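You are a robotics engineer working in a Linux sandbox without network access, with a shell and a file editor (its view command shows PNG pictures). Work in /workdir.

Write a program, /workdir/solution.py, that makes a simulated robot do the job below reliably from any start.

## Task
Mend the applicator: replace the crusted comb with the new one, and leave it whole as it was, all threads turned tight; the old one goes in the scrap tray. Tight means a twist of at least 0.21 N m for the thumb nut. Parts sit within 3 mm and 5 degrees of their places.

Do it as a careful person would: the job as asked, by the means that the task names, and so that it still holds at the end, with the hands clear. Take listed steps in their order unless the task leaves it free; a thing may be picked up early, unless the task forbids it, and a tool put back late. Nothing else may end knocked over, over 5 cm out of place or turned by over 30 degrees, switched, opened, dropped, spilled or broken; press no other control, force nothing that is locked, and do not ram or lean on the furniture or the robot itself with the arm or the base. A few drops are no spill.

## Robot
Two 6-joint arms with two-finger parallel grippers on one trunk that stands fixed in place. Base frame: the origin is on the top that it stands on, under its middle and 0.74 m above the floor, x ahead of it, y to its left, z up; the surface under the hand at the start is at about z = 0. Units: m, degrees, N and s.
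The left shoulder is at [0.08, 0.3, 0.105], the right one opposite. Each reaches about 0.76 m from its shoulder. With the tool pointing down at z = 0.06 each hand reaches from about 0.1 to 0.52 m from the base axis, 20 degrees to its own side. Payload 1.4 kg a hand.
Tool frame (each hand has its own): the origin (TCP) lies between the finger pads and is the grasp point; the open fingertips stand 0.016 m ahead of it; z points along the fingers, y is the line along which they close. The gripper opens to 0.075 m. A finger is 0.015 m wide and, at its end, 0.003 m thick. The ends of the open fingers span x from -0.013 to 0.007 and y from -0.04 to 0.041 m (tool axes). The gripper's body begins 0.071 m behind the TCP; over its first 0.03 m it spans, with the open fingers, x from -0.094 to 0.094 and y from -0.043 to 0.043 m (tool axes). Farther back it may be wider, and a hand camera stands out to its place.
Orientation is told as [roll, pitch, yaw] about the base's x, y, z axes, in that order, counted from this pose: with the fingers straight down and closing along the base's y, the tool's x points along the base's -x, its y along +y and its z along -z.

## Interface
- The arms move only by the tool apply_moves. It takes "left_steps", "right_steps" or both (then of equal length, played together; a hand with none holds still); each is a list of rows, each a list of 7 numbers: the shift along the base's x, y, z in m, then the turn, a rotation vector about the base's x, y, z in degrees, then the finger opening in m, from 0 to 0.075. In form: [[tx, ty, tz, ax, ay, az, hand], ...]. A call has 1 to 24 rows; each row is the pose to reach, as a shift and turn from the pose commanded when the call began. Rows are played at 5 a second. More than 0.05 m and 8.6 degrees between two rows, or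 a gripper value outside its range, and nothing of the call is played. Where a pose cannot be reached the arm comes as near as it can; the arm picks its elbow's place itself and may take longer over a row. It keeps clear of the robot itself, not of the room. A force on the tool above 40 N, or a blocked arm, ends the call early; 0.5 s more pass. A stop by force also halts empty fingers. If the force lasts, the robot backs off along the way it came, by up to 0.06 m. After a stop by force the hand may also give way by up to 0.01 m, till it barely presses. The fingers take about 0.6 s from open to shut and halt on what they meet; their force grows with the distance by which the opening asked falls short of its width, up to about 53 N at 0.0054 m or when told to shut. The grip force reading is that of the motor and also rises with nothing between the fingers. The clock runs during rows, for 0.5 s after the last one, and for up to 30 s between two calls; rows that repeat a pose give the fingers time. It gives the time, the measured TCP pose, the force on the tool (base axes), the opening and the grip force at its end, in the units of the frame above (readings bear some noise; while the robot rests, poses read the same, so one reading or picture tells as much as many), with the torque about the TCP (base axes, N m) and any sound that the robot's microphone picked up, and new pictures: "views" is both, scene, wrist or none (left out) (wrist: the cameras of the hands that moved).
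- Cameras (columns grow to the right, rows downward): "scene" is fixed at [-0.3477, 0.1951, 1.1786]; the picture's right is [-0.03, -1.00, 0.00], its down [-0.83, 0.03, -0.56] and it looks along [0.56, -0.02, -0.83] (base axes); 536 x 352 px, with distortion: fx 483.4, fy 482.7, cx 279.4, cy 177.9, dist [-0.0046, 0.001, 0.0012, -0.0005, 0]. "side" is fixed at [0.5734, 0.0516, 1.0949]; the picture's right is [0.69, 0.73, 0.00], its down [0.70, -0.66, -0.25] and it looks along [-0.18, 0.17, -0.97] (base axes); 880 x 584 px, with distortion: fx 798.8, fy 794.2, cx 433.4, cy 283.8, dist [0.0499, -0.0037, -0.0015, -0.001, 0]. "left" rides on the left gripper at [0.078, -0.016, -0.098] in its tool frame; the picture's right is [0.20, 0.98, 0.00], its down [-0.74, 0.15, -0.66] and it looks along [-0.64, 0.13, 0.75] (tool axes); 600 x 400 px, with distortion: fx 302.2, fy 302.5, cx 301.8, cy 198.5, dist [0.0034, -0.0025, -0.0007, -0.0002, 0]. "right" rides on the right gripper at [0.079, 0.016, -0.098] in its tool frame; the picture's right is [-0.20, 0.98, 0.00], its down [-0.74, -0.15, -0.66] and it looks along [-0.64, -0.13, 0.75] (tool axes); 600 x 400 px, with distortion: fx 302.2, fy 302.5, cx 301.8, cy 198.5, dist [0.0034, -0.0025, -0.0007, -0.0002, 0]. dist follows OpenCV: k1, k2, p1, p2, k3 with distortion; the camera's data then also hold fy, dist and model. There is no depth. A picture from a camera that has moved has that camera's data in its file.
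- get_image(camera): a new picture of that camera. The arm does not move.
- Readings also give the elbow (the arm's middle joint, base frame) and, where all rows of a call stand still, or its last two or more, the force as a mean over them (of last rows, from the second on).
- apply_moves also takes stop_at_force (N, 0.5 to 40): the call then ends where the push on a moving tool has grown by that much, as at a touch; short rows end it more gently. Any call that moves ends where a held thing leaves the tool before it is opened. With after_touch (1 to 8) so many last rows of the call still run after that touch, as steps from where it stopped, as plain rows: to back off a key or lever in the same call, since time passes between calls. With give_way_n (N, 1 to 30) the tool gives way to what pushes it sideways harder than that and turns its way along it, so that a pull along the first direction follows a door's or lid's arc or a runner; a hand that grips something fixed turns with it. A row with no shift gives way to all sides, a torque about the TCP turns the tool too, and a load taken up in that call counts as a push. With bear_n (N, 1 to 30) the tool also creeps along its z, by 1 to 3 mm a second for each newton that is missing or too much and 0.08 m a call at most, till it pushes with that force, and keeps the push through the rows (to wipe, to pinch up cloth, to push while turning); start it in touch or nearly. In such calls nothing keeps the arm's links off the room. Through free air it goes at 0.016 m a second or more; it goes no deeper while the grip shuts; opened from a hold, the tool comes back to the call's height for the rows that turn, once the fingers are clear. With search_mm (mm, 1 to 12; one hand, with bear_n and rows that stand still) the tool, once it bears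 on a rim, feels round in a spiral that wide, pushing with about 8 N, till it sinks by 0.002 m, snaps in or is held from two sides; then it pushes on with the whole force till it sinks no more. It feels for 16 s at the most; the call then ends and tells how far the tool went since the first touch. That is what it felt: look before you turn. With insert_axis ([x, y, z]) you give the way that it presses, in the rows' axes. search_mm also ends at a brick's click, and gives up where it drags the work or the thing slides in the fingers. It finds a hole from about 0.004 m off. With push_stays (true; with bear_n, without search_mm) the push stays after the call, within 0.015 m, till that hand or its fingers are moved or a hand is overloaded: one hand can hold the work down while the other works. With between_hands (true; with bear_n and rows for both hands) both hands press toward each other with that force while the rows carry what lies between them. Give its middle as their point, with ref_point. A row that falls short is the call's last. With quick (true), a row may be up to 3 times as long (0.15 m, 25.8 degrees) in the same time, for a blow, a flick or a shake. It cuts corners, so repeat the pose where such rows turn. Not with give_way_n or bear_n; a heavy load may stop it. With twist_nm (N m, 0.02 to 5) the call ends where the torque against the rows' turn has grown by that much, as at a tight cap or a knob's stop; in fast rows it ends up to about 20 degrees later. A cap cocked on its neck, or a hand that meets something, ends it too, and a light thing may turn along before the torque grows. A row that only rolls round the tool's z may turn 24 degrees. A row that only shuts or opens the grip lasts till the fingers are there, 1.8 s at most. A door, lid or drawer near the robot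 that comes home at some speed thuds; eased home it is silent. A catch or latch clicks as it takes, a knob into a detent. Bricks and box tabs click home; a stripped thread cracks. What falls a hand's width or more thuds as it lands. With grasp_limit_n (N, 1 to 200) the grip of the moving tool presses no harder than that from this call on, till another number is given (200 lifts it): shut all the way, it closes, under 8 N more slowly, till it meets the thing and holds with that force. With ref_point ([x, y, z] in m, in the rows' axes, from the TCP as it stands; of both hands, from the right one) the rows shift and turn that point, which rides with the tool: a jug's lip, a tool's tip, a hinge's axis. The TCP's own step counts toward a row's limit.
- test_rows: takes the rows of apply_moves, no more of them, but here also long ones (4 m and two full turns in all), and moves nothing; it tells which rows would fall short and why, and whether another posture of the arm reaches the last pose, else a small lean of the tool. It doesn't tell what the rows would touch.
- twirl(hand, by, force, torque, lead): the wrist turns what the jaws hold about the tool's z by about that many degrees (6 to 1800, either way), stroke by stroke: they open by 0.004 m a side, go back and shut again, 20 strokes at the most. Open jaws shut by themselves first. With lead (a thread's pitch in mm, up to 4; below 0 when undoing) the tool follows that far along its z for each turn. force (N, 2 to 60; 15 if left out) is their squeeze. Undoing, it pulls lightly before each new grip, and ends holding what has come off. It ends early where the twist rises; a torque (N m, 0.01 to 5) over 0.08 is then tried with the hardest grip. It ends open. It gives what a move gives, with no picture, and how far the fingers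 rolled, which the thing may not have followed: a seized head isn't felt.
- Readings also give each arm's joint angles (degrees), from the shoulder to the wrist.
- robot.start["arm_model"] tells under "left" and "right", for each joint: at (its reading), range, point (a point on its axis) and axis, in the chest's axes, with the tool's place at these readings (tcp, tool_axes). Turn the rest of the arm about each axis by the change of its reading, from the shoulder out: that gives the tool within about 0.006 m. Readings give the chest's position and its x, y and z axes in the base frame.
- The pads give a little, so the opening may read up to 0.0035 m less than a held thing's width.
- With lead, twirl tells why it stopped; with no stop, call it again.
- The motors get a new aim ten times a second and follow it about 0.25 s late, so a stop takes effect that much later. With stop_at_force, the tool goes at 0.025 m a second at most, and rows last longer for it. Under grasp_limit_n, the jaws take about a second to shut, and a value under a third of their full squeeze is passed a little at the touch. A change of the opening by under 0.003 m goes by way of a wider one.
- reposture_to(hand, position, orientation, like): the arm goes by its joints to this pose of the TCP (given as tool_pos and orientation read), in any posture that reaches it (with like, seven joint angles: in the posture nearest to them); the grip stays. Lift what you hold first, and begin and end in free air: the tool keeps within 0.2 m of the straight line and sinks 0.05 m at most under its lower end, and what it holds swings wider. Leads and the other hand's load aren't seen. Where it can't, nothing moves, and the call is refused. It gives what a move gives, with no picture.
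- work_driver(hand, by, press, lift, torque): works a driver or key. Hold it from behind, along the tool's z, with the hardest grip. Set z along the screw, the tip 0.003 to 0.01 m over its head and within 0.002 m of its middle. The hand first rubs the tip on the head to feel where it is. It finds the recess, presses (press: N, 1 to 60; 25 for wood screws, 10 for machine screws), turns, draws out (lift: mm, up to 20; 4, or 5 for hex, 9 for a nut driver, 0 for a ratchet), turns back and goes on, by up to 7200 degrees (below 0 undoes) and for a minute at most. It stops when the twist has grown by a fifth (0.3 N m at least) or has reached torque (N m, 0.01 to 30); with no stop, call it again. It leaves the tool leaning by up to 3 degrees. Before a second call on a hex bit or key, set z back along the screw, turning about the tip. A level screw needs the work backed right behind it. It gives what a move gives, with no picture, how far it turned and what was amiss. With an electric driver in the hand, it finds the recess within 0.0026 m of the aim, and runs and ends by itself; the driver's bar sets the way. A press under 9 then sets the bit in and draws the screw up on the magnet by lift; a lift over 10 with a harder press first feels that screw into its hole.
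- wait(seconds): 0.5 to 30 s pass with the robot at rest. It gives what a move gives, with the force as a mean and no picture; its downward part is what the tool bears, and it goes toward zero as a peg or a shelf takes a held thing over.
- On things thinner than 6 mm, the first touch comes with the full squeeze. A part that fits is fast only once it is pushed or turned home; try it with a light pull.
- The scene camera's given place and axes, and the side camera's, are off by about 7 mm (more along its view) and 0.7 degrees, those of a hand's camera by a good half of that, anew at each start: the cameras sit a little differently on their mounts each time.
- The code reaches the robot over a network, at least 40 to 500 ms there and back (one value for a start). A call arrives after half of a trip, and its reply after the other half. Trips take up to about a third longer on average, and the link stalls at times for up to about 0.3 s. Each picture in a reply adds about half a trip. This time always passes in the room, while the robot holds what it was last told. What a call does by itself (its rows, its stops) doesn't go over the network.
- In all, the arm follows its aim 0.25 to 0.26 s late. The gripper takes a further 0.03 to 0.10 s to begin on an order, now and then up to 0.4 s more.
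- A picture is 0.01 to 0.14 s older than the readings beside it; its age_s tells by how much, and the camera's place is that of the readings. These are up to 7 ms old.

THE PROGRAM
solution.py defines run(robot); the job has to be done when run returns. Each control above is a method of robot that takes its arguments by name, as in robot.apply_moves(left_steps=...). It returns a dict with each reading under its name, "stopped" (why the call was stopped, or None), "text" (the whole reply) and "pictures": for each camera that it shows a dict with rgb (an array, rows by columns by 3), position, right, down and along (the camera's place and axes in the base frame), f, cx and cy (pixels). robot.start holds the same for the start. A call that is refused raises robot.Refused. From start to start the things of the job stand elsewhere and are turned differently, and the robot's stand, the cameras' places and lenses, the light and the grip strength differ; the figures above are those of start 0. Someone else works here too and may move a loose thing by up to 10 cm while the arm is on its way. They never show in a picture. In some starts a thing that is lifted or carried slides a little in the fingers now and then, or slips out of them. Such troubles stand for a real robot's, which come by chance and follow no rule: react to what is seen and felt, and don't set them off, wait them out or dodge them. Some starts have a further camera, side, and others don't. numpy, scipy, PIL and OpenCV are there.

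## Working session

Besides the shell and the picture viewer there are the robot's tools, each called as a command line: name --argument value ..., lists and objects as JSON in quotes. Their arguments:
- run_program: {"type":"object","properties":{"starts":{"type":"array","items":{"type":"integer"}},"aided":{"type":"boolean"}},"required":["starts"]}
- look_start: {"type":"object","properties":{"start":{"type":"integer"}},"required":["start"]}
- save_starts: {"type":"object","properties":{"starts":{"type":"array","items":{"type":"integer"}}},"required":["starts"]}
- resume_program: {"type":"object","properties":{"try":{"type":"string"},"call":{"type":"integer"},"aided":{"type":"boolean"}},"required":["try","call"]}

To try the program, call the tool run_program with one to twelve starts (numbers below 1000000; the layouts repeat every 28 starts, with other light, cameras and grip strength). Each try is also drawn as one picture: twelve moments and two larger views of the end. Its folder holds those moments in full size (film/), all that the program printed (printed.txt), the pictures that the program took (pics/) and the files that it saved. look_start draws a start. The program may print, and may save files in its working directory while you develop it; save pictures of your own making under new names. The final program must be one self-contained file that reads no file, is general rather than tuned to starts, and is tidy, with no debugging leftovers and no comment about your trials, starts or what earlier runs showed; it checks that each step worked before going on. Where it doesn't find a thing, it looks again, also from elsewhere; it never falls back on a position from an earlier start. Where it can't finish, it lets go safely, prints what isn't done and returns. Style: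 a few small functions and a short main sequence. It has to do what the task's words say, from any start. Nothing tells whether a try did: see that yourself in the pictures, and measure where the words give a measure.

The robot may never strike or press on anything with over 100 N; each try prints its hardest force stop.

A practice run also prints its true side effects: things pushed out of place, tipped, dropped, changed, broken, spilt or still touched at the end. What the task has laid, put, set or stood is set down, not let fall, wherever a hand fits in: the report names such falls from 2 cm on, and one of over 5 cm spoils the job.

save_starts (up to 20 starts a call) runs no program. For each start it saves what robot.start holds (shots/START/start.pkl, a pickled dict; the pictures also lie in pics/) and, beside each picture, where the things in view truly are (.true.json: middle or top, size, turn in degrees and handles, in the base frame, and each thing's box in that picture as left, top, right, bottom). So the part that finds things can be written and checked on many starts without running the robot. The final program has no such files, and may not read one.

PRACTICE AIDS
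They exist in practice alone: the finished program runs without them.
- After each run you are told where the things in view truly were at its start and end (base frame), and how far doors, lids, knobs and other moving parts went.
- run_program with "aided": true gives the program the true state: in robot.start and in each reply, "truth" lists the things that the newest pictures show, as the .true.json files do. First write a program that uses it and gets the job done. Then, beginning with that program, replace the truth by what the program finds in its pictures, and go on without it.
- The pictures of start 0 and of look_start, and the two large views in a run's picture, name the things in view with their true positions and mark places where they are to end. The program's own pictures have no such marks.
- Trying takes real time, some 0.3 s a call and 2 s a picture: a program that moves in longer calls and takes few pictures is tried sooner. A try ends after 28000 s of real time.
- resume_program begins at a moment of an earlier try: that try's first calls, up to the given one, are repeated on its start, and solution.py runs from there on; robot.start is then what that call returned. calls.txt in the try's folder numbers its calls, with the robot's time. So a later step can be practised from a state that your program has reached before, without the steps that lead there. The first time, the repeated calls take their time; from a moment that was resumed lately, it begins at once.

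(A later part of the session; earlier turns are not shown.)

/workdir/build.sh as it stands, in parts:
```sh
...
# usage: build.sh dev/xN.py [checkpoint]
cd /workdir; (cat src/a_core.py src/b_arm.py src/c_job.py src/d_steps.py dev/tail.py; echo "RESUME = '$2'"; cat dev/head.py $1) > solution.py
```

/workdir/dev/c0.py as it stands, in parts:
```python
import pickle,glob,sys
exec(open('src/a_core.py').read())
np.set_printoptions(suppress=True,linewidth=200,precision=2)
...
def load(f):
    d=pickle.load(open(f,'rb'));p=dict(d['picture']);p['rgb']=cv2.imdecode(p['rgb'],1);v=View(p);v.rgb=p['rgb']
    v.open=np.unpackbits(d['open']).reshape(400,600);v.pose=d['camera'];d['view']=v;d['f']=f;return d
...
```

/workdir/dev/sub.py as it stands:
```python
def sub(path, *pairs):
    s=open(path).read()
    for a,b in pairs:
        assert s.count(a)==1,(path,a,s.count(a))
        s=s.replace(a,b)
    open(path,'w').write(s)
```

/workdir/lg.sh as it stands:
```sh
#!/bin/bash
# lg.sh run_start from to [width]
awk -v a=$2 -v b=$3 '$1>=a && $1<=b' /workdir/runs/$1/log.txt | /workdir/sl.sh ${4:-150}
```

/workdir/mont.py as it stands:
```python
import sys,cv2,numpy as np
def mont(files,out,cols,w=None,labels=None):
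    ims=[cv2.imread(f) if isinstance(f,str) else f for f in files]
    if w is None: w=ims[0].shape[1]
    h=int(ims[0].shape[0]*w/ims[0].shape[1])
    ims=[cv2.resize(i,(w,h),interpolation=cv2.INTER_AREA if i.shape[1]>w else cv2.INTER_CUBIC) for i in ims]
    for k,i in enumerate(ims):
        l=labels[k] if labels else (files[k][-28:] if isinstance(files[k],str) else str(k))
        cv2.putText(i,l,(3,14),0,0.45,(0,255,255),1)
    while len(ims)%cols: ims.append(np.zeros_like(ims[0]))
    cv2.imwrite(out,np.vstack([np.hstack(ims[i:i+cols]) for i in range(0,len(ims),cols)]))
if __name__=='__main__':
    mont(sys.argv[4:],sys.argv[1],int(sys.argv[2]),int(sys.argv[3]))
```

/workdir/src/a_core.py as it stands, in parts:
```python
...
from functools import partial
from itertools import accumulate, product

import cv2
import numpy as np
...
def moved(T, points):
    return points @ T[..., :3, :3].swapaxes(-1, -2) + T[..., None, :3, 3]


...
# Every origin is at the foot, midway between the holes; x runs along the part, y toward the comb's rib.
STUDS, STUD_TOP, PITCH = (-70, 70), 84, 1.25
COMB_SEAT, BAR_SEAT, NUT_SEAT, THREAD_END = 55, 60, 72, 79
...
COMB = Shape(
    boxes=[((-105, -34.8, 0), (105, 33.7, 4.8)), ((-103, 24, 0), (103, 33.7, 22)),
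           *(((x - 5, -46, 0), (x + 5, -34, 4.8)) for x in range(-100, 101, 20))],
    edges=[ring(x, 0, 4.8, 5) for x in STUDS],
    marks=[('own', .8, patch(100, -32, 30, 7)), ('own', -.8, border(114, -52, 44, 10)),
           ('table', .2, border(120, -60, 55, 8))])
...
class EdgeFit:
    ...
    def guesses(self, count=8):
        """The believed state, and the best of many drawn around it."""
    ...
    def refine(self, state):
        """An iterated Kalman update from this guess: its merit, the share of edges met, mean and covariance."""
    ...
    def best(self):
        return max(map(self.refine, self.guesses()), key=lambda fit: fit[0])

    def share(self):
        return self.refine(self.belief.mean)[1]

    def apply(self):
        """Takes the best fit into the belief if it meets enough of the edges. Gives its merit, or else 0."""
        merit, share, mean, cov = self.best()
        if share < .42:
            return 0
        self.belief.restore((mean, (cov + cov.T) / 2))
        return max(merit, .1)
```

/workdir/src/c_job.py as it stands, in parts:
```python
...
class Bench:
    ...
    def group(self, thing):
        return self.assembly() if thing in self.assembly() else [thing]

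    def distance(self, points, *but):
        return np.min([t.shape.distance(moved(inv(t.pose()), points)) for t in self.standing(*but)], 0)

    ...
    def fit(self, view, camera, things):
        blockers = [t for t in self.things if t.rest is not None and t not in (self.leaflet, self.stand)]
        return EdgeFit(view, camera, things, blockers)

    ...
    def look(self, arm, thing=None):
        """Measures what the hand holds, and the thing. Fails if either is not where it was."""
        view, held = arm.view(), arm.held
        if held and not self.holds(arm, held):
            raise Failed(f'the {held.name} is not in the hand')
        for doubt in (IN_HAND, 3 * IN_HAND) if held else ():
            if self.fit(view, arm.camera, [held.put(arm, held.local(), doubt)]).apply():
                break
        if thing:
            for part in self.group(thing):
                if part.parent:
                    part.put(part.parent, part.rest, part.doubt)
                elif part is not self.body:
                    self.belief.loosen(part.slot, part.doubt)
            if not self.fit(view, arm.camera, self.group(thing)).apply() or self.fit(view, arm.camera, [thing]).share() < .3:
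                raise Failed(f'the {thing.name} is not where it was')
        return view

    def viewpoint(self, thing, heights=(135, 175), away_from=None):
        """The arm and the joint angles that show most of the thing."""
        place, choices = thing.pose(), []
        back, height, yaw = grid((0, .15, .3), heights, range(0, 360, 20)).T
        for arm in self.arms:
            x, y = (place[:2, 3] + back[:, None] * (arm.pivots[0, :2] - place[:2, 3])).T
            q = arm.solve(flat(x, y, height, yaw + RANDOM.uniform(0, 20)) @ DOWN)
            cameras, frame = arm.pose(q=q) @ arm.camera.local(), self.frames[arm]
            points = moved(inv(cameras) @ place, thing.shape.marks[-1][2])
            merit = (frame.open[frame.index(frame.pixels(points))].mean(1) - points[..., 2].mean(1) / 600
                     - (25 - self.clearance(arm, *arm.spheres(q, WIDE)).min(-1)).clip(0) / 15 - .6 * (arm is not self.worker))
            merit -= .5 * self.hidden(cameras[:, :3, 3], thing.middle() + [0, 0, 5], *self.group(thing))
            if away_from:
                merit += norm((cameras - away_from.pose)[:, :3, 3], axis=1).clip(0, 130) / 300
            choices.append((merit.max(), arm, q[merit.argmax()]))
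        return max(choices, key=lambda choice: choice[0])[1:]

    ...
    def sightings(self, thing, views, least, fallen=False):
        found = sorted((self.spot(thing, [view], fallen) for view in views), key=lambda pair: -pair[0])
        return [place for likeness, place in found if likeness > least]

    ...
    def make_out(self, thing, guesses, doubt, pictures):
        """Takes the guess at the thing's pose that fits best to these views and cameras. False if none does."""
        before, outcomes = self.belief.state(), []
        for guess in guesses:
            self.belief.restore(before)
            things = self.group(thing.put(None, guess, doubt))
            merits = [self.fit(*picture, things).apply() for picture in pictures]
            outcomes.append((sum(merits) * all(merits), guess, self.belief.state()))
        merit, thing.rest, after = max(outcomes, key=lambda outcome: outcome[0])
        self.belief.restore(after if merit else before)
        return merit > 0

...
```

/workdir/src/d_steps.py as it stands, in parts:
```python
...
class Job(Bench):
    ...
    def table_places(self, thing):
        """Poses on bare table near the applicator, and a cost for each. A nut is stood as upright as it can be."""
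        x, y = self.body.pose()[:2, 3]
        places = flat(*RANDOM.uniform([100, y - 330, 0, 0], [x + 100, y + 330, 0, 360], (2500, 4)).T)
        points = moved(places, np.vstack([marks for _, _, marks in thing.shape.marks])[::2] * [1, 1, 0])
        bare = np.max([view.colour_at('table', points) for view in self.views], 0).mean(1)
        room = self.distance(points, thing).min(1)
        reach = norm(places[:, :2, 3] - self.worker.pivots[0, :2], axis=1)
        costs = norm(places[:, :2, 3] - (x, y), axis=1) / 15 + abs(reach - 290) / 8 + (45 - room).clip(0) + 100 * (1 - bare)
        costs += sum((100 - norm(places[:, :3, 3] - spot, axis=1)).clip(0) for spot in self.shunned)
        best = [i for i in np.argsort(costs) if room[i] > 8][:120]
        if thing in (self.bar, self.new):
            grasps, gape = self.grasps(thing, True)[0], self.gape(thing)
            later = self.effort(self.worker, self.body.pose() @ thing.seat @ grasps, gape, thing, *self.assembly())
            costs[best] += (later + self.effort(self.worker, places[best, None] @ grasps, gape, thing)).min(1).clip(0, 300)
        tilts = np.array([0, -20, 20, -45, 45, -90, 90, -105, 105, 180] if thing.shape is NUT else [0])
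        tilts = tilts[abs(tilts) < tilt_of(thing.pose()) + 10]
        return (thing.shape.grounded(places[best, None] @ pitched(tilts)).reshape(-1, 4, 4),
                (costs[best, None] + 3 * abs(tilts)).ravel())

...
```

```bash
cd /workdir && python mont.py tmp/m.jpg 2 800 runs/017_start2/fit010.jpg runs/017_start2/fit131.jpg runs/017_start2/fit151.jpg runs/017_start2/fit161.jpg
```

```text
(no output)
```

View /workdir/tmp/m.jpg

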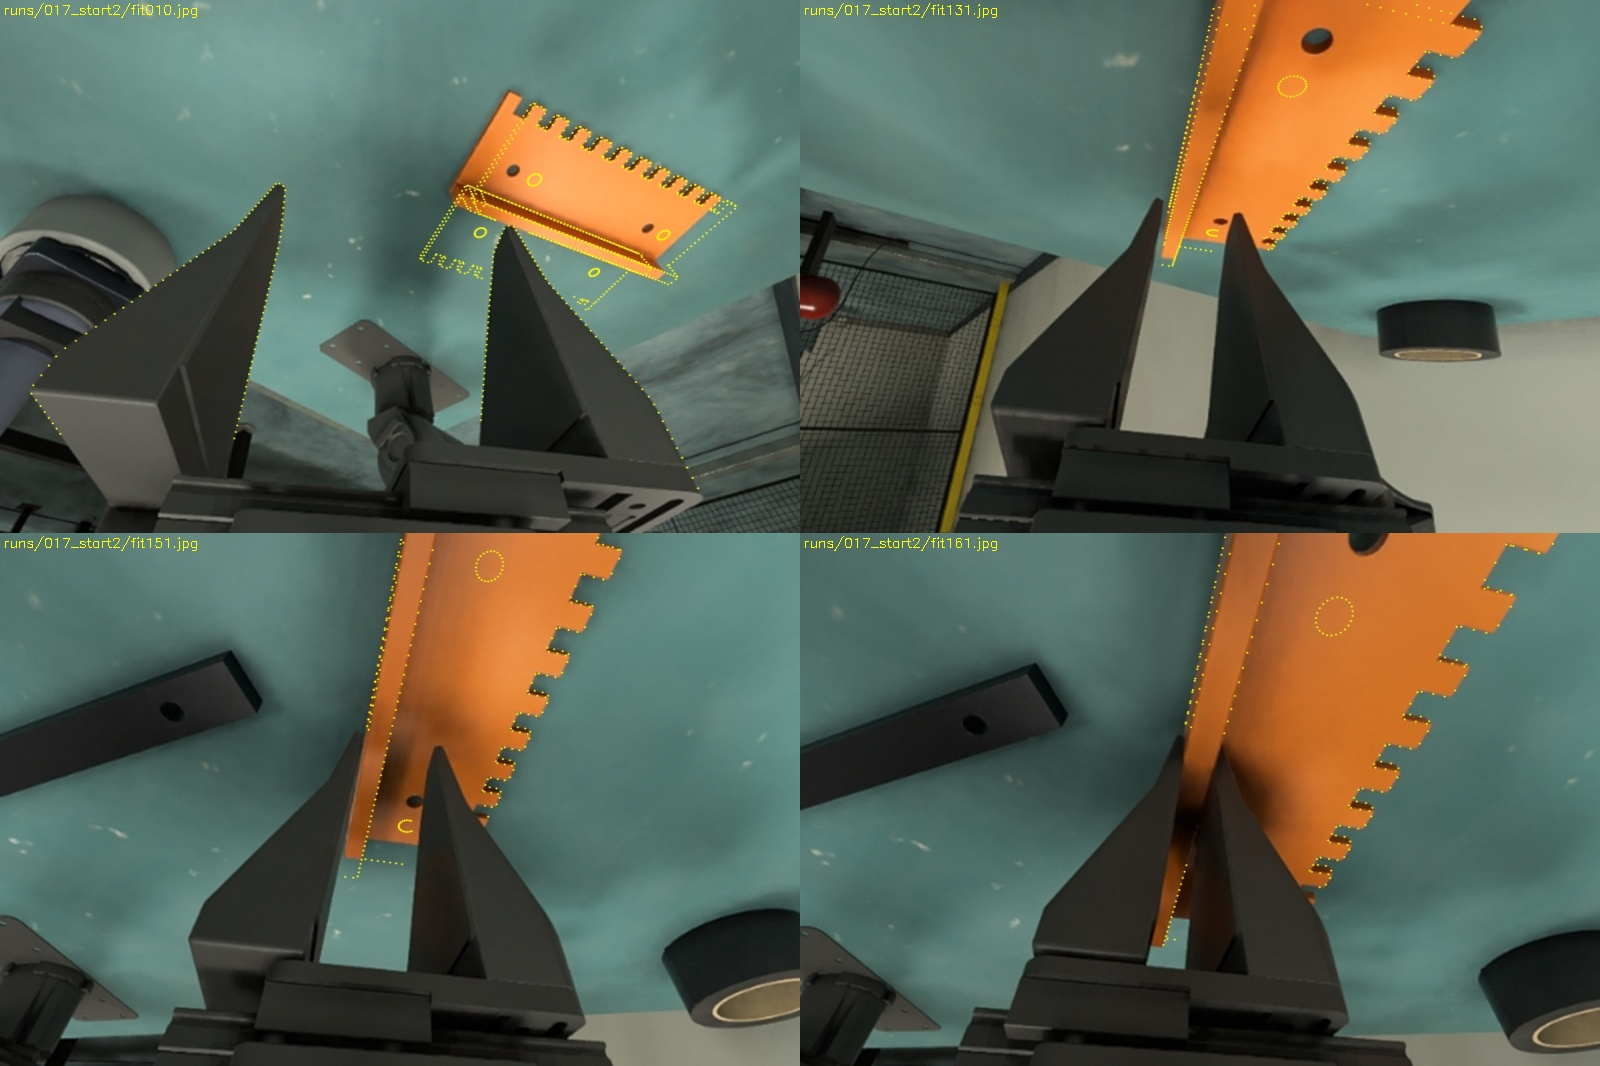

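```bash
cd /workdir && python - <<'E'
exec(open('dev/sub.py').read())
sub('src/a_core.py',
("""        return max(map(self.refine, self.guesses()), key=lambda fit: fit[0])
""","""        \"\"\"The best of all guesses, refined. A comb is also tried one tooth further either way.\"\"\"
        best = max(map(self.refine, self.guesses()), key=itemgetter(0))
        if best[1] and self.things[0].shape is COMB:
            tooth = TOOTH * np.eye(len(self.prior))[self.things[0].slot.start]
            best = max(best, self.refine(best[2] + tooth), self.refine(best[2] - tooth), key=itemgetter(0))
        return best
"""),
("from itertools import accumulate, product\n","from itertools import accumulate, product\nfrom operator import itemgetter\n"),
("STUDS, STUD_TOP, PITCH = (-70, 70), 84, 1.25","STUDS, STUD_TOP, PITCH, TOOTH = (-70, 70), 84, 1.25, 20"),
("range(-100, 101, 20))]","range(-100, 101, TOOTH))]"))
sub('src/c_job.py',
("""            if not self.fit(view, arm.camera, self.group(thing)).apply() or self.fit(view, arm.camera, [thing]).share() < .3:
""","""            seen = self.fit(view, arm.camera, self.group(thing)).apply()
            if thing is not self.body and not (seen and self.fit(view, arm.camera, [thing]).share() > .3):
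"""),
("key=lambda choice: choice[0]","key=itemgetter(0)"),("key=lambda outcome: outcome[0]","key=itemgetter(0)"),
("key=lambda pair: -pair[0]","key=itemgetter(0), reverse=True"))
sub('src/d_steps.py',
("""(2500, 4)).T)
        points = moved(places, np.vstack([marks for _, _, marks in thing.shape.marks])[::2] * [1, 1, 0])""","""(2000, 4)).T)
        points = moved(places, np.vstack([marks for _, _, marks in thing.shape.marks]) * [1, 1, 0])"""),
("room = self.distance(points, thing).min(1)","room = self.distance(points + [0, 0, 8], thing).min(1)"))
E
./lg.sh 017_start7 44 63 220 | grep -v " l [a-z]*<" ; ./lg.sh 017_start5 238 262 200 | grep -v "SPOT"
```

```text
 44 113 fit first nut 1 n 64 share 0.47 change [-0.7 0.4 -2. 0.3 0.1 0.] local [-1.5 -0.1 20.7 0.8 -0.8 -169.8]
 44 113 TRUTH first nut [-71. -7. 104.] 20.0 1 mine [-70.4 -1.6 104.8] -0.1
 44 113 > set_down
 45 117 !! FAILED set_down stopped in row 7 (left hand): the held thing left the tool; the commanded pose is now the measured one
 45 117 !! FAILED take_off stopped in row 7 (left hand): the held thing left the tool; the commanded pose is now the measured one
 45 117 > free_hand
 46 118 > find_again first nut
 46 118 > find first nut
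 46 118 > recognise first nut
 48 119 fit fingers 1 n 174 share 0.88 change [0. 0. 0. 0. -0. 0.] local [-1.8 -1.3 2.5 0.3 0. -0.2]
 48 119 SPOT ('first nut' 1 np.float32(0.79) array([470.  216.7 0.2 -6.9 10.1 80.4]))
 51 128 fit fingers 1 n 174 share 0.80 change [-0. 0. -0. -0. -0. 0.] local [-1.8 -1.3 2.5 0.3 0. -0.2]
 54 137 fit fingers 1 n 174 share 0.89 change [0. 0. 0. 0. -0. 0.] local [-1.8 -1.3 2.5 0.3 0. -0.2]
 54 137 SPOT ('first nut' 2 np.float32(0.99) array([465.1 216.  0.  0.  0.  -85.1]))
 54 137 FIND_AGAIN ('first nut' array([464.4 213.1 10.3]) 'tilt' np.float64(178.0) 2 [([0.467 0.212 0.009] 180) ([0.32 0.13 0.081] 0)])
 54 137 > take_off first nut
 54 137 > plan first nut
 54 137 !! FAILED take_off no hand can get at the first nut
 54 137 > free_hand
 55 165 > find_again first nut
 55 165 > find first nut
 55 165 > recognise first nut
 57 167 fit fingers 1 n 174 share 0.77 change [0. 0. 0. -0. -0. 0.] local [-1.8 -1.2 2.5 0.4 0. -0.2]
 57 167 SPOT ('first nut' 1 np.float32(1.0) array([463.9 207.8 0.  0.  0.  103.5]))
 60 176 fit fingers 1 n 174 share 0.77 change [-0. -0. 0. -0. -0. -0.] local [-1.8 -1.2 2.5 0.4 0. -0.2]
 62 181 fit fingers 1 n 174 share 0.88 change [0. 0. 0. 0. -0. 0.] local [-1.8 -1.2 2.5 0.4 0.1 -0.2]
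 62 181 SPOT ('first nut' 2 np.float32(1.0) array([457.7 208.4 0.  -0.  -0.  -140.8]))
 62 181 FIND_AGAIN ('first nut' array([459.8 210.  9.7]) 'tilt' np.float64(179.0) 2 [([0.467 0.212 0.009] 180) ([0.32 0.13 0.081] 0)])
 62 181 > take_off first nut
 62 181 > plan first nut
 62 181 !! FAILED take_off no hand can get at the first nut
 62 181 > free_hand
 63 207 > find_again first nut
 63 207 > find first nut
 63 207 > recognise first nut
238 411 l slide<riseree_hand 2 at [348.4 218. 134.4] err [-0.4 1.3 -0.6 0. 0.1 -0.] F [-1.8 0.4 -2.9] Mz 0.04 w 9.2 58.2 
239 411 fit new comb 1 n 192 share 0.43 change [-0. -0. 0.2 0.3 -0.1 0.] local [-21. -28.8 25.4 1. -4.1 -0.1]
239 411 TRUTH new comb [-81.9 -1. 102.] -1.0 5 mine [-1.4 -0.5 109.] -0.0
239 411 > set_down
240 416 l travel<set_down 19 at [202.6 379.3 73.9] err [-0.6 -0.7 1.5 -0.5 0.1 -0.3] F [0.2 -1.8 -1.1] Mz 0.07 w 9.2 57.6 
241 416 fit new comb 1 n 191 share 0.43 change [-0.8 -0. -0.5 0.4 -3.3 0.1] local [-21.8 -28.8 24.9 1.4 -7.4 -0.]
241 416 TRUTH new comb [-240.5 -151. 40.] 5.0 5 mine [-162.2 -142.8 47.5] 5.5
241 416 SHARE_OF ('table' 0 np.float64(1.0))
242 419 l slide<set_down 7 at [201.3 383.6 30.1] err [-1.9 4.3 4.8 1.2 0.4 -0.3] F [2.2 2.4 5.3] Mz -0.1 w 9.2 58.6 
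243 420 l grip<release<set_down 1 at [200.6 383.4 29.6] err [-2.6 4.1 4.3 1.1 0.7 -0.4] F [-1.2 -1.1 0.0] Mz 0.0 w 24.2 0.1 
244 421 l slide<rise<release 4 at [200.2 385.7 77.2] err [-0.4 2.3 2.6 0.5 0.1 -0.2] F [-2.2 1.2 -2.7] Mz -0.06 w 24.2 0.0 
245 421 fit new comb 1 n 251 share 0.41 change [0.6 -1.4 -2.2 0.4 0.3 0.4] local [174.5 362.7 0. -0. 0. -84.1]
245 421 TRUTH new comb [-246.5 -153. 0.] 5.0 0 mine [-168.9 -144.1 0.4] 5.8
245 421 !! FAILED set_down the new comb is not where it was
245 421 !! FAILED free_hand the new comb is not where it was
245 421 > free_hand
246 424 l slide<riseree_hand 7 at [199. 388.4 128.8] err [-1.2 2.7 1.6 0.5 -0.2 0.3] F [-0.8 -0.8 -2.0] Mz -0.02 w 24.2 0.1 
246 424 > find_again new comb
246 424 > find new comb
246 424 > recognise new comb
247 427 l travel<recognise 12 at [142.2 348.1 137.9] err [1.7 4. 2.9 0.4 0.6 -0.5] F [1.1 1.6 0.9] Mz -0.06 w 75.0 0.1 
248 427 fit fingers 1 n 174 share 0.85 change [0. 0. -0. 0. -0. 0.] local [-0.5 0.7 -1.4 0. 0.3 -0.3]
249 429 l travel<recognise 4 at [149.2 422.3 78.1] err [-0.1 2.3 3.1 0.3 0.8 -0.1] F [0.5 -1.6 1.9] Mz 0.05 w 75.0 0.1 
250 429 fit fingers 1 n 174 share 0.78 change [-0. 0. -0. -0. -0. -0.] local [-0.5 0.7 -1.4 0. 0.3 -0.3]
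252 437 l travel<recognise 32 at [160.8 444.4 178.] err [-0.7 4.2 3. 0.1 -0.5 -0.1] F [0.2 2.5 2.6] Mz 0.02 w 75.0 0.1 
253 437 fit fingers 1 n 174 share 0.78 change [0. 0. 0. -0. -0. -0.] local [-0.5 0.7 -1.4 0. 0.3 -0.3]
253 437 FIND_AGAIN ('new comb' array([159.1 443.6 11.]) 'tilt' np.float64(0.0) 0.2 [([0.161 0.446 0.011] 0) ([0.311 0.527 0.015] 0)])
253 437 > put_on new comb
253 437 > plan new comb
253 437 > reach_for new comb
254 444 l travel<reach_for 18 at [192.7 428.4 77.3] err [-3.4 1. 3.3 -1.1 0.2 0.3] F [0.1 1.3 0.7] Mz 0.04 w 23.9 0.1 
255 444 fit new comb 1 n 256 share 0.66 change [0.8 -1.3 -1.3 -0.8 -0.3 0.4] local [167. 443.3 0. -0. 0.1 -84.3]
255 444 SHARE ('new comb' np.float64(0.68))
255 444 TRUTH new comb [-246.5 -153. 0.] 5.0 0 mine [-249.4 -151.7 0.5] 5.3
256 445 l slide<settle<reach_for 2 at [196.5 428.4 49.7] err [-1.4 2.2 3.7 -0.7 -0.4 -0.] F [0.2 -0.7 2.8] Mz -0.01 w 23.9 0.1 
257 446 l slide<settle<reach_for 1 at [198. 427.6 46.6] err [0.1 1.4 0.6 -0.4 0.2 -0.2] F [0.9 3.0 1.7] Mz -0.05 w 23.9 0.0 
258 446 fit new comb 1 n 325 share 0.71 change [0.1 0.1 -0.1 0.4 0.1 -0.1] local [166.7 443.3 0. 0. 0. -84.2]
258 446 SHARE ('new comb' np.float64(0.72))
258 446 TRUTH new comb [-246.5 -153. 0.] 5.0 0 mine [-249.4 -152. 0.5] 5.4
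259 447 l slide<settle<reach_for 2 at [197.7 428.5 25.4] err [0.1 2.2 1.4 -0.2 0.2 -0.1] F [0.0 -0.9 2.2] Mz 0.02 w 23.9 0.0 
260 448 l slide<settle<reach_for 1 at [197.2 426.6 25.] err [-0.4 0.3 1. -0.3 0.3 -0.2] F [-0.3 0.0 1.4] Mz -0.03 w 23.9 0.0 
261 448 fit new comb 1 n 309 share 0.74 change [0.3 0.6 -0.1 0.1 0.1 -0.1] local [166.1 443. 0. 0. -0. -84.1]
261 448 SHARE ('new comb' np.float64(0.74))
261 448 TRUTH new comb [-246.5 -153. 0.] 5.0 0 mine [-249.2 -152.6 0.5] 5.5
262 449 l slide<settle<reach_for 1 at [196.7 427.2 24.2] err [-0.4 1.1 0.2 -0.1 0.4 0.] F [4.4 2.9 1.1] Mz -0.07 w 23.9 0.1 
262 449 > take new comb
```

```bash
cd /workdir && grep "new comb" runs/017_start5/log.txt | grep -v "SHARE\|> " | awk '$1<205' | cut -c1-175 | sed 's/  */ /g'
```

```text
 4 3 SPOT ('new comb', 1, np.float32(0.84), array([ 245.3, -169. , 0. , 0. , 0. , 30.5]))
 4 3 SPOT ('new comb', 1, np.float32(1.0), array([ 241.3, -183.6, 0. , 0. , 0. , 30.2]))
 4 3 SPOT ('new comb', 1, 0, False)
 4 3 SPOT ('new comb', 1, np.float32(0.84), array([ 244.7, -173.7, 0. , -0. , -0. , -151.1]))
 4 3 SPOT ('new comb', 1, np.float32(1.0), array([ 243.6, -182.7, 0. , -0. , -0. , -149.3]))
 10 17 SPOT ('new comb', 1, np.float32(0.9), array([ 242. , -201.2, 0. , -0. , -0. , -147.4]))
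 10 17 fit new comb 1 n 423 merit 159 share 0.68 change [ 9.7 3.4 -8.8 1. -0.4 1.3] local [ 240.8 -193.1 0. -0. -0. -149.5] off [-0.1 0.4 -0. -0.6 -0.2 -
 10 17 fit new comb 1 n 420 merit 15 share 0.36 change [-44.8 7.4 2.7 -0.7 -1.6 0.3] local [ 257.7 -220.5 0. -0. -0. 32.8] off [ 0.3 0. -0.2 1. -
130 252 fit new comb 1 n 169 merit 100 share 0.90 change [-4.4 11.4 -0.3 -1.8 0.5 -1.9] local [ 244.1 -183.4 0. -0.1 0. -147.2] off [ 0. -0.1 -0. -0.5 1.5 
130 252 TRUTH new comb [383.1 -76.9 0. ] -59.0 0 mine [378. -78. -0.6] -57.5
133 255 fit new comb 1 n 185 merit 104 share 0.86 change [-0.1 0.8 0.3 -0.2 -0. 0.1] local [ 243.9 -182.8 0. -0.1 0. -147.3] off [ 0. -0.1 -0. -0.5 1.7 
133 255 TRUTH new comb [383.1 -76.9 0. ] -59.0 0 mine [377.4 -78.1 -0.6] -57.6
135 256 fit new comb 1 n 199 merit 107 share 0.84 change [-0.1 -0.8 0.3 -0.2 -0. 0.2] local [ 244.6 -183.4 0. -0.1 0.1 -147.5] off [ 0. -0. 0. -0.5 1.9 
135 256 TRUTH new comb [383.1 -76.9 0. ] -59.0 0 mine [378. -77.5 -0.6] -57.7
139 260 fit new comb 1 n 156 merit 82 share 0.82 change [-0. 0.6 -0.1 -0.4 0.1 -0.1] local [ -0.5 28.6 24.5 -0.3 -0.6 -180. ] off [ 0. -0. 0. -0.5 1.9 0
139 260 TRUTH new comb [382.1 -77.9 41. ] -59.0 0 mine [377.5 -79.3 40.5] -57.5
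142 267 fit new comb 1 n 156 merit 85 share 0.85 change [ 0.1 0.1 2.8 0.2 -0.3 -0.1] local [ -0.4 28.7 27.3 -0.2 0.3 180. ] off [ 0. -0. 0. -0.5 1.9 0.2] 0.
142 267 TRUTH new comb [ 71.2 -152.1 37. ] -12.0 1 mine [ 63.6 -146.5 39. ] -10.5
143 269 !! FAILED set_down the new comb did not come down
143 269 !! FAILED put_on the new comb did not come down
145 272 fit new comb 1 n 155 merit 84 share 0.84 change [-0. 0.1 0. -0.4 -0.1 -0. ] local [ -0.4 28.7 27.3 -0.3 0.9 180. ] off [ 0. -0. 0. -0.5 1.9 0.2] 0.
145 272 TRUTH new comb [ 69.2 -151.1 60. ] -12.0 4 mine [ 60.3 -144.3 63.3] -10.6
147 278 fit new comb 1 n 156 merit 78 share 0.80 change [ 0.1 -0. 0.2 -0.3 0.1 0. ] local [ -0.3 28.7 27.5 -0.2 1.4 180. ] off [ 0. -0. 0. -0.5 1.9 0.2] 0.
147 278 TRUTH new comb [ 71.7 -220. 40. ] -71.0 1 mine [ 63.3 -218. 43. ] -69.2
148 280 !! FAILED set_down the new comb did not come down
148 280 !! FAILED free_hand the new comb did not come down
150 282 fit new comb 1 n 157 merit 80 share 0.81 change [-0.5 0.1 -0.1 -0.3 -1.7 0.1] local [ -0.8 28.8 27.4 2.8 -1.9 -179.9] off [ 0. -0. 0. -0.5 1.9 0
150 282 TRUTH new comb [ 69.7 -221. 62. ] -71.0 2 mine [ 62.4 -217.6 64.2] -69.3
152 288 fit new comb 1 n 157 merit 86 share 0.85 change [-0.1 0.1 0.2 -0.2 0. -0.1] local [ -0.9 28.8 27.7 -2.8 2.3 179.9] off [ 0. -0. 0. -0.5 1.9 0.2] 0.
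152 288 TRUTH new comb [328.8 -36.7 42. ] -77.0 1 mine [325.1 -36.2 41.3] -75.6
156 293 fit new comb 1 n 201 merit 107 share 0.83 change [ 1.3 -0.5 -0.5 -0.3 0.1 -0.1] local [ 287.2 -130.9 0. -0. 0. -165.9] off [ 0. -0. 0. -0.5 1.9 
156 293 TRUTH new comb [329.9 -34.8 -0. ] -78.0 0 mine [325.7 -34.7 -0.5] -76.2
159 301 SPOT ('new comb', 1, np.float32(0.92), array([ 294.3, -125.5, 26.1, -13.2, -2.4, -175. ]))
163 308 SPOT ('new comb', 2, np.float32(0.8), array([ 289.9, -133.2, -7.3, -1. , -0.1, -168.2]))
163 308 FIND_AGAIN ('new comb', array([ 284.9, -132.1, 11. ]), 'tilt', np.float64(0.0), 0.2, [([0.284, -0.124, 0.011], 0), ([0.311, 0.527, 0.015], 0)])
166 318 fit new comb 1 n 191 merit 102 share 0.84 change [-3.2 1.5 0.8 -0.3 -0.9 0.4] local [ 284.8 -139.4 -0. -0.1 -0. -167.8] off [-0. 0.4 0.1 -0.4 1.1 
166 318 TRUTH new comb [329.9 -34.8 -0. ] -78.0 0 mine [334.1 -37.1 -0.5] -78.1
169 320 fit new comb 1 n 197 merit 106 share 0.84 change [-0.4 -0.4 -0. -0. -0.2 -0.2] local [ 284.4 -139. 0. -0.2 -0. -167.6] off [-0. 0.4 0.1 -0.4 1.2 
169 320 TRUTH new comb [329.9 -34.8 -0. ] -78.0 0 mine [333.8 -37.5 -0.4] -77.9
171 322 fit new comb 1 n 199 merit 104 share 0.83 change [ 0.1 -1. 0.2 0.1 -0.1 0. ] local [ 284.4 -138.1 -0. -0.2 -0. -167.6] off [-0. 0.4 0.1 -0.4 1.2 
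171 322 TRUTH new comb [329.9 -34.8 -0. ] -78.0 0 mine [332.9 -37.6 -0.4] -77.9
177 327 fit new comb 1 n 156 merit 78 share 0.80 change [ 1.5 -0. -0.2 0.4 0. 0.1] local [ 1.9 -28.7 22.7 0.1 0.1 0.1] off [-0. 0.4 0.1 -0.4 1.2 0.8] 0.
177 327 TRUTH new comb [326.9 -35.8 34. ] -78.0 2 mine [331.9 -38.6 34.6] -78.1
180 335 fit new comb 1 n 156 merit 68 share 0.74 change [-0.2 -0.2 3. 0.1 -1.5 0.2] local [ 1.7 -28.9 25.7 0.2 -1.4 0.3] off [-0. 0.4 0.1 -0.4 1.2 0.8] 0.
180 335 TRUTH new comb [ -81.8 -133.1 43. ] 8.0 2 mine [ -80.2 -133.7 41.9] 7.7
184 340 fit new comb 1 n 202 merit 96 share 0.77 change [ 2.2 -0.7 0.2 0.2 0.4 -0.2] local [186.9 277.9 -0. 0. 0. -81.1] off [-0. 0.4 0.1 -0.4 1.2 0.8] 0.
184 340 TRUTH new comb [ -84.9 -132.1 0. ] 9.0 0 mine [ -83.5 -133.2 0.3] 8.7
186 341 fit new comb 1 n 221 merit 113 share 0.81 change [-0.5 0.8 0.1 0.2 -0.1 -0.1] local [187.8 277.6 0. -0. 0. -81. ] off [-0. 0.4 0.1 -0.4 1.2 0.8] 0
186 341 TRUTH new comb [ -84.9 -132.1 0. ] 9.0 0 mine [ -83.2 -132.3 0.3] 8.7
190 344 fit new comb 1 n 243 merit 121 share 0.80 change [-0.2 0.2 0.8 0.1 -0.1 -0. ] local [188. 277.5 -0. -0. 0. -81. ] off [-0. 0.4 0.1 -0.4 1.2 0.8] 0
190 344 TRUTH new comb [ -84.9 -132.1 0. ] 9.0 0 mine [ -83.2 -132.1 0.2] 8.7
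192 346 fit new comb 1 n 230 merit 118 share 0.81 change [-0.6 -0.8 0.3 0.1 0. 0.3] local [187.3 276.8 -0.1 -0. 0. -81.3] off [-0. 0.4 0.1 -0.4 1.2 0.8] 0
192 346 TRUTH new comb [ -84.9 -132.1 0. ] 9.0 0 mine [ -82.5 -132.8 0.2] 8.4
196 350 fit new comb 1 n 194 merit 89 share 0.76 change [ 0.1 0.7 -0.1 0.4 0. 0.1] local [-20.3 -28.7 22.9 0.1 0.1 0.2] off [-0. 0.4 0.1 -0.4 1.2 0.8] 0.
196 350 TRUTH new comb [ -84.9 -130.1 41. ] 9.0 0 mine [ -83.2 -131. 41.3] 8.3
198 352 fit new comb 1 n 194 merit 88 share 0.75 change [ 0.1 0. 0.1 0.1 -0. -0.1] local [-20.3 -28.7 23. 0.2 0.1 0.1] off [-0. 0.4 0.1 -0.4 1.2 0.8] 0.
198 352 TRUTH new comb [ -4. -48. 95.] 0.0 0 mine [ -3.2 -48. 94.1] 0.5
202 355 fit new comb 1 n 195 merit 91 share 0.77 change [ 0.1 -0. -0. 0.1 0. -0. ] local [-20.2 -28.7 23. 0.4 0.1 0.1] off [-0. 0.3 0.1 -0.4 1.2 0.7] 0.
202 355 TRUTH new comb [ 1. 0. 95.] 0.0 0 mine [ 0.3 -1.3 95.2] 0.1
204 357 fit new comb 1 n 195 merit 92 share 0.77 change [ 0. -0. -0. 0. -0. -0.] local [-20.2 -28.8 23. 0.4 0.1 0.1] off [ 0. 0.3 0.1 -0.4 1.2 0.8] 0.2s
204 357 TRUTH new comb [ 1. 0. 111.] 0.0 0 mine [ 0.3 -1.4 111. ] 0.0
```

```bash
cd /workdir && grep "new comb" runs/017_start5/log.txt | grep -v "SHARE " | awk '$1>=205 && $1<240' | sed 's/  */ /g' | cut -c1-135; python mont.py tmp/m.jpg 3 530 $(ls runs/017_start5/fit2[0-3]*.jpg | sed -n '3,11p')
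```

```text
207 365 fit new comb 1 n 195 merit 89 share 0.75 change [-0. 0. 0.2 0.3 -0. 0.1] local [-20.3 -28.7 23.2 0.7 0. 0.1] off [ 0. 0.3 0.1 -
207 365 TRUTH new comb [-307.4 -209.4 45. ] -154.0 0 mine [-313.3 -214.9 48.1] -153.6
211 370 fit new comb 1 n 230 merit 117 share 0.81 change [ 1.4 0.4 -2.3 0.1 -0.7 0.2] local [102.1 505. 0. 0. -0. 117.3] off [ 0. 0.3 0
211 370 TRUTH new comb [-307.3 -210.3 0. ] -153.0 0 mine [-312.1 -215.9 0.7] -153.1
211 370 > find_again new comb
211 370 > find new comb
211 370 > recognise new comb
213 374 SPOT ('new comb', 1, np.float32(1.0), array([102.5, 506.6, 2.7, 1.2, -0.7, 117.2]))
217 379 SPOT ('new comb', 2, np.float32(0.95), array([106.5, 513.6, -2.6, -0.6, -1.4, -64.9]))
217 379 FIND_AGAIN ('new comb', array([108.1, 510.8, 11. ]), 'tilt', np.float64(0.0), 0.2, [([0.115, 0.51, 0.011], 0), ([0.311, 0.527, 
217 379 > put_on new comb
217 379 > plan new comb
217 379 > reach_for new comb
220 388 fit new comb 1 n 210 merit 30 share 0.47 change [ 3. 21.3 -0.1 -0.7 -0. -3.1] local [ 90.9 499.4 0. 0. -0. 120. ] off [ 0. 0.3 
220 388 TRUTH new comb [-228.1 -188.2 0. ] -151.0 0 mine [-306.6 -226.7 0.7] -150.5
223 390 fit new comb 1 n 241 merit 30 share 0.43 change [-0.8 1.5 0.2 0.2 -0.1 -0.1] local [ 89.2 499.1 -0. 0. -0.1 120. ] off [ 0. 0.3
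223 390 TRUTH new comb [-228.1 -188.2 0. ] -151.0 0 mine [-306.4 -228.4 0.6] -150.5
225 392 fit new comb 1 n 229 merit 31 share 0.43 change [-0.5 0. 0.5 0.3 -0.1 0. ] local [ 88.8 499.4 -0. 0. -0.1 120. ] off [-0. 0.3 0
225 392 TRUTH new comb [-228.1 -188.2 0. ] -151.0 0 mine [-306.7 -228.7 0.6] -150.5
226 393 > take new comb
229 396 fit new comb 1 n 195 merit 19 share 0.40 change [ 0. 0.2 0.5 0.6 -0. 0. ] local [-20. -28.8 25.9 1. 0. -0.2] off [-0. 0.3 0.1 -
229 396 fit new comb 1 n 196 merit 21 share 0.41 change [ 0. 0.1 1.2 1.6 -0.1 0. ] local [-20.1 -28.9 26.6 1.9 0. -0.2] off [-0. 0.3 0.
229 396 TRUTH new comb [-232.1 -190.2 40. ] -151.0 0 mine [-310. -229.4 41.4] -150.4
232 404 fit new comb 1 n 193 merit 21 share 0.41 change [-1. 0.2 0.1 0.2 -3.5 0.1] local [-21.1 -28.8 25.5 0.6 -3.5 -0.1] off [-0. 0.3 
232 404 fit new comb 1 n 194 merit 23 share 0.42 change [-1. 0.2 0.3 0.8 -3.9 0. ] local [-21.1 -28.8 25.6 1.1 -3.8 -0.1] off [-0. 0.3 
232 404 TRUTH new comb [-76. -56. 90.] 0.0 6 mine [ 4.4 -55. 99.3] 0.8
237 409 fit new comb 1 n 192 merit 25 share 0.43 change [-0.9 0.3 -0.1 0.4 -4. 0.1] local [-21. -28.8 25.3 0.8 -3.9 -0.1] off [ 0. 0.3 
237 409 TRUTH new comb [-79.9 -1. 87. ] -1.0 5 mine [-0.1 -0.1 94. ] -0.0
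239 411 fit new comb 1 n 192 merit 26 share 0.43 change [-0. -0. 0.2 0.3 -0.1 0. ] local [-21. -28.8 25.4 1. -4.1 -0.1] off [ 0. 0.3 0.
239 411 TRUTH new comb [-81.9 -1. 102. ] -1.0 5 mine [ -1.4 -0.5 109. ] -0.0
```

View /workdir/tmp/m.jpg

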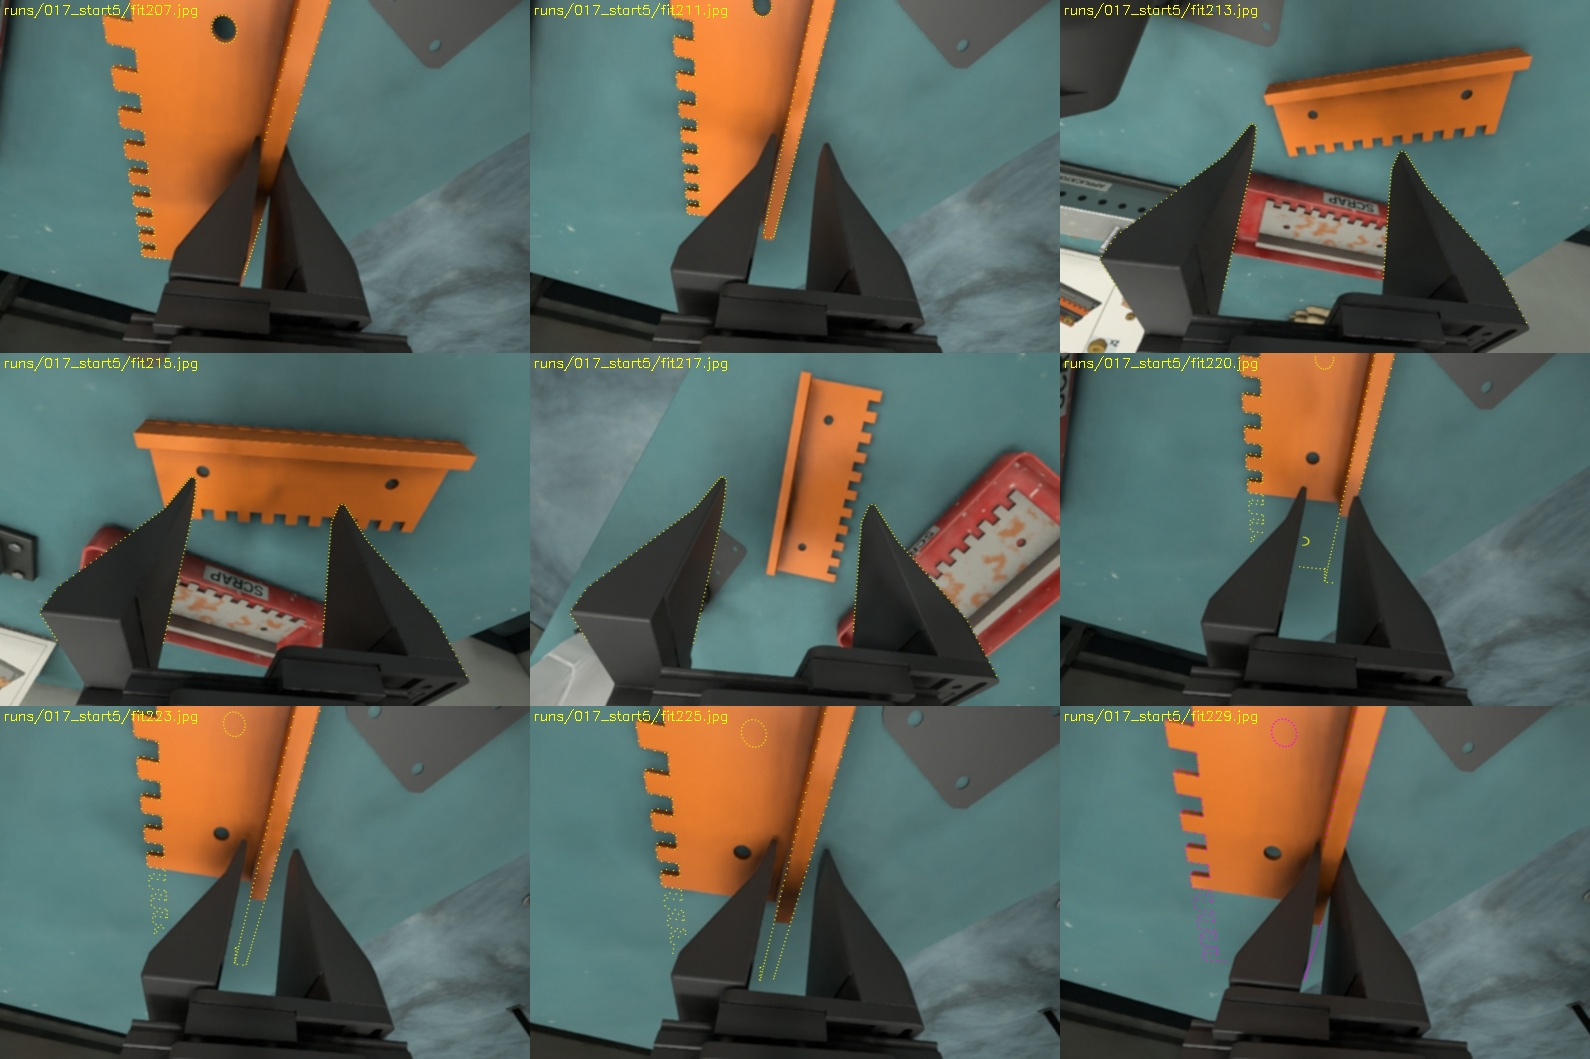

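```bash
cd /workdir && grep -h "hand[ a-z,0-9]*':" runs/01[5-7]_*/log.txt | cut -c1-620 | head -8; python - <<'E'
import pickle
s=pickle.load(open('shots/5/start.pkl','rb'))
print(s['arm_model']['left'])
E
```

```text
282   478 l travel<recognise<f 23 at [155.2 273.7 117.7] err [ -46.1   20.3  -19.1   23.7  -24.5 -151.4] F [1.0, 0.1, 1.2] Mz -0.04 w 75.1 0.0 j [80.7 89.9 -2. ]   {'left hand out of reach, approached as far as the arm can': "row 2 (row 2: the arm would meet the robot's body; short by 0.01 m and 4.0 degrees)"}
317   525 l travel<recognise<f 25 at [159.2 305.2  95.8] err [  4.9   3.9  -9.5   0.3  10.7 -25.3] F [2.1, -1.1, 0.6] Mz 0.0 w 74.9 0.0 j [79.9 90.7 -8.7]   {'left hand out of reach, approached as far as the arm can': "row 9 (row 9: the arm would meet the robot's body; short by 0.002 m and 5.0 degrees)"}
{'at': [0.39, 25.62, 0.0, 76.22, 79.13, 89.74, 0.42], 'range': [[-148.0, 173.0], [-88.0, 118.0], [0.0, 0.0], [2.0, 175.0], [-88.0, 88.0], [2.0, 178.0], [-118.0, 118.0]], 'point': [[0.06, 0.3, -0.0409], [0.08, 0.2998, 0.0], [0.08, 0.2998, 0.0], [0.1941, 0.2991, 0.2381], [0.4462, 0.2973, 0.2466], [0.4845, 0.2971, 0.1719], [0.4444, 0.2972, 0.1373]], 'axis': [[0.0, 0.0, -1.0], [0.0069, 1.0, 0.0], [0.0, 0.0, 0.0], [0.0069, 1.0, 0.0], [0.0069, 1.0, 0.0], [0.9998, -0.0069, -0.0168], [0.0169, 0.0044, 0.9998]], 'slides': [False, False, False, False, False, False, False], 'tcp': [0.3982, 0.2966, 0.007], 'tool_axes': [[-0.9999, -0.0004, 0.0169], [-0.0005, 1.0, -0.0044], [-0.0169, -0.0044, -0.9998]]}
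```

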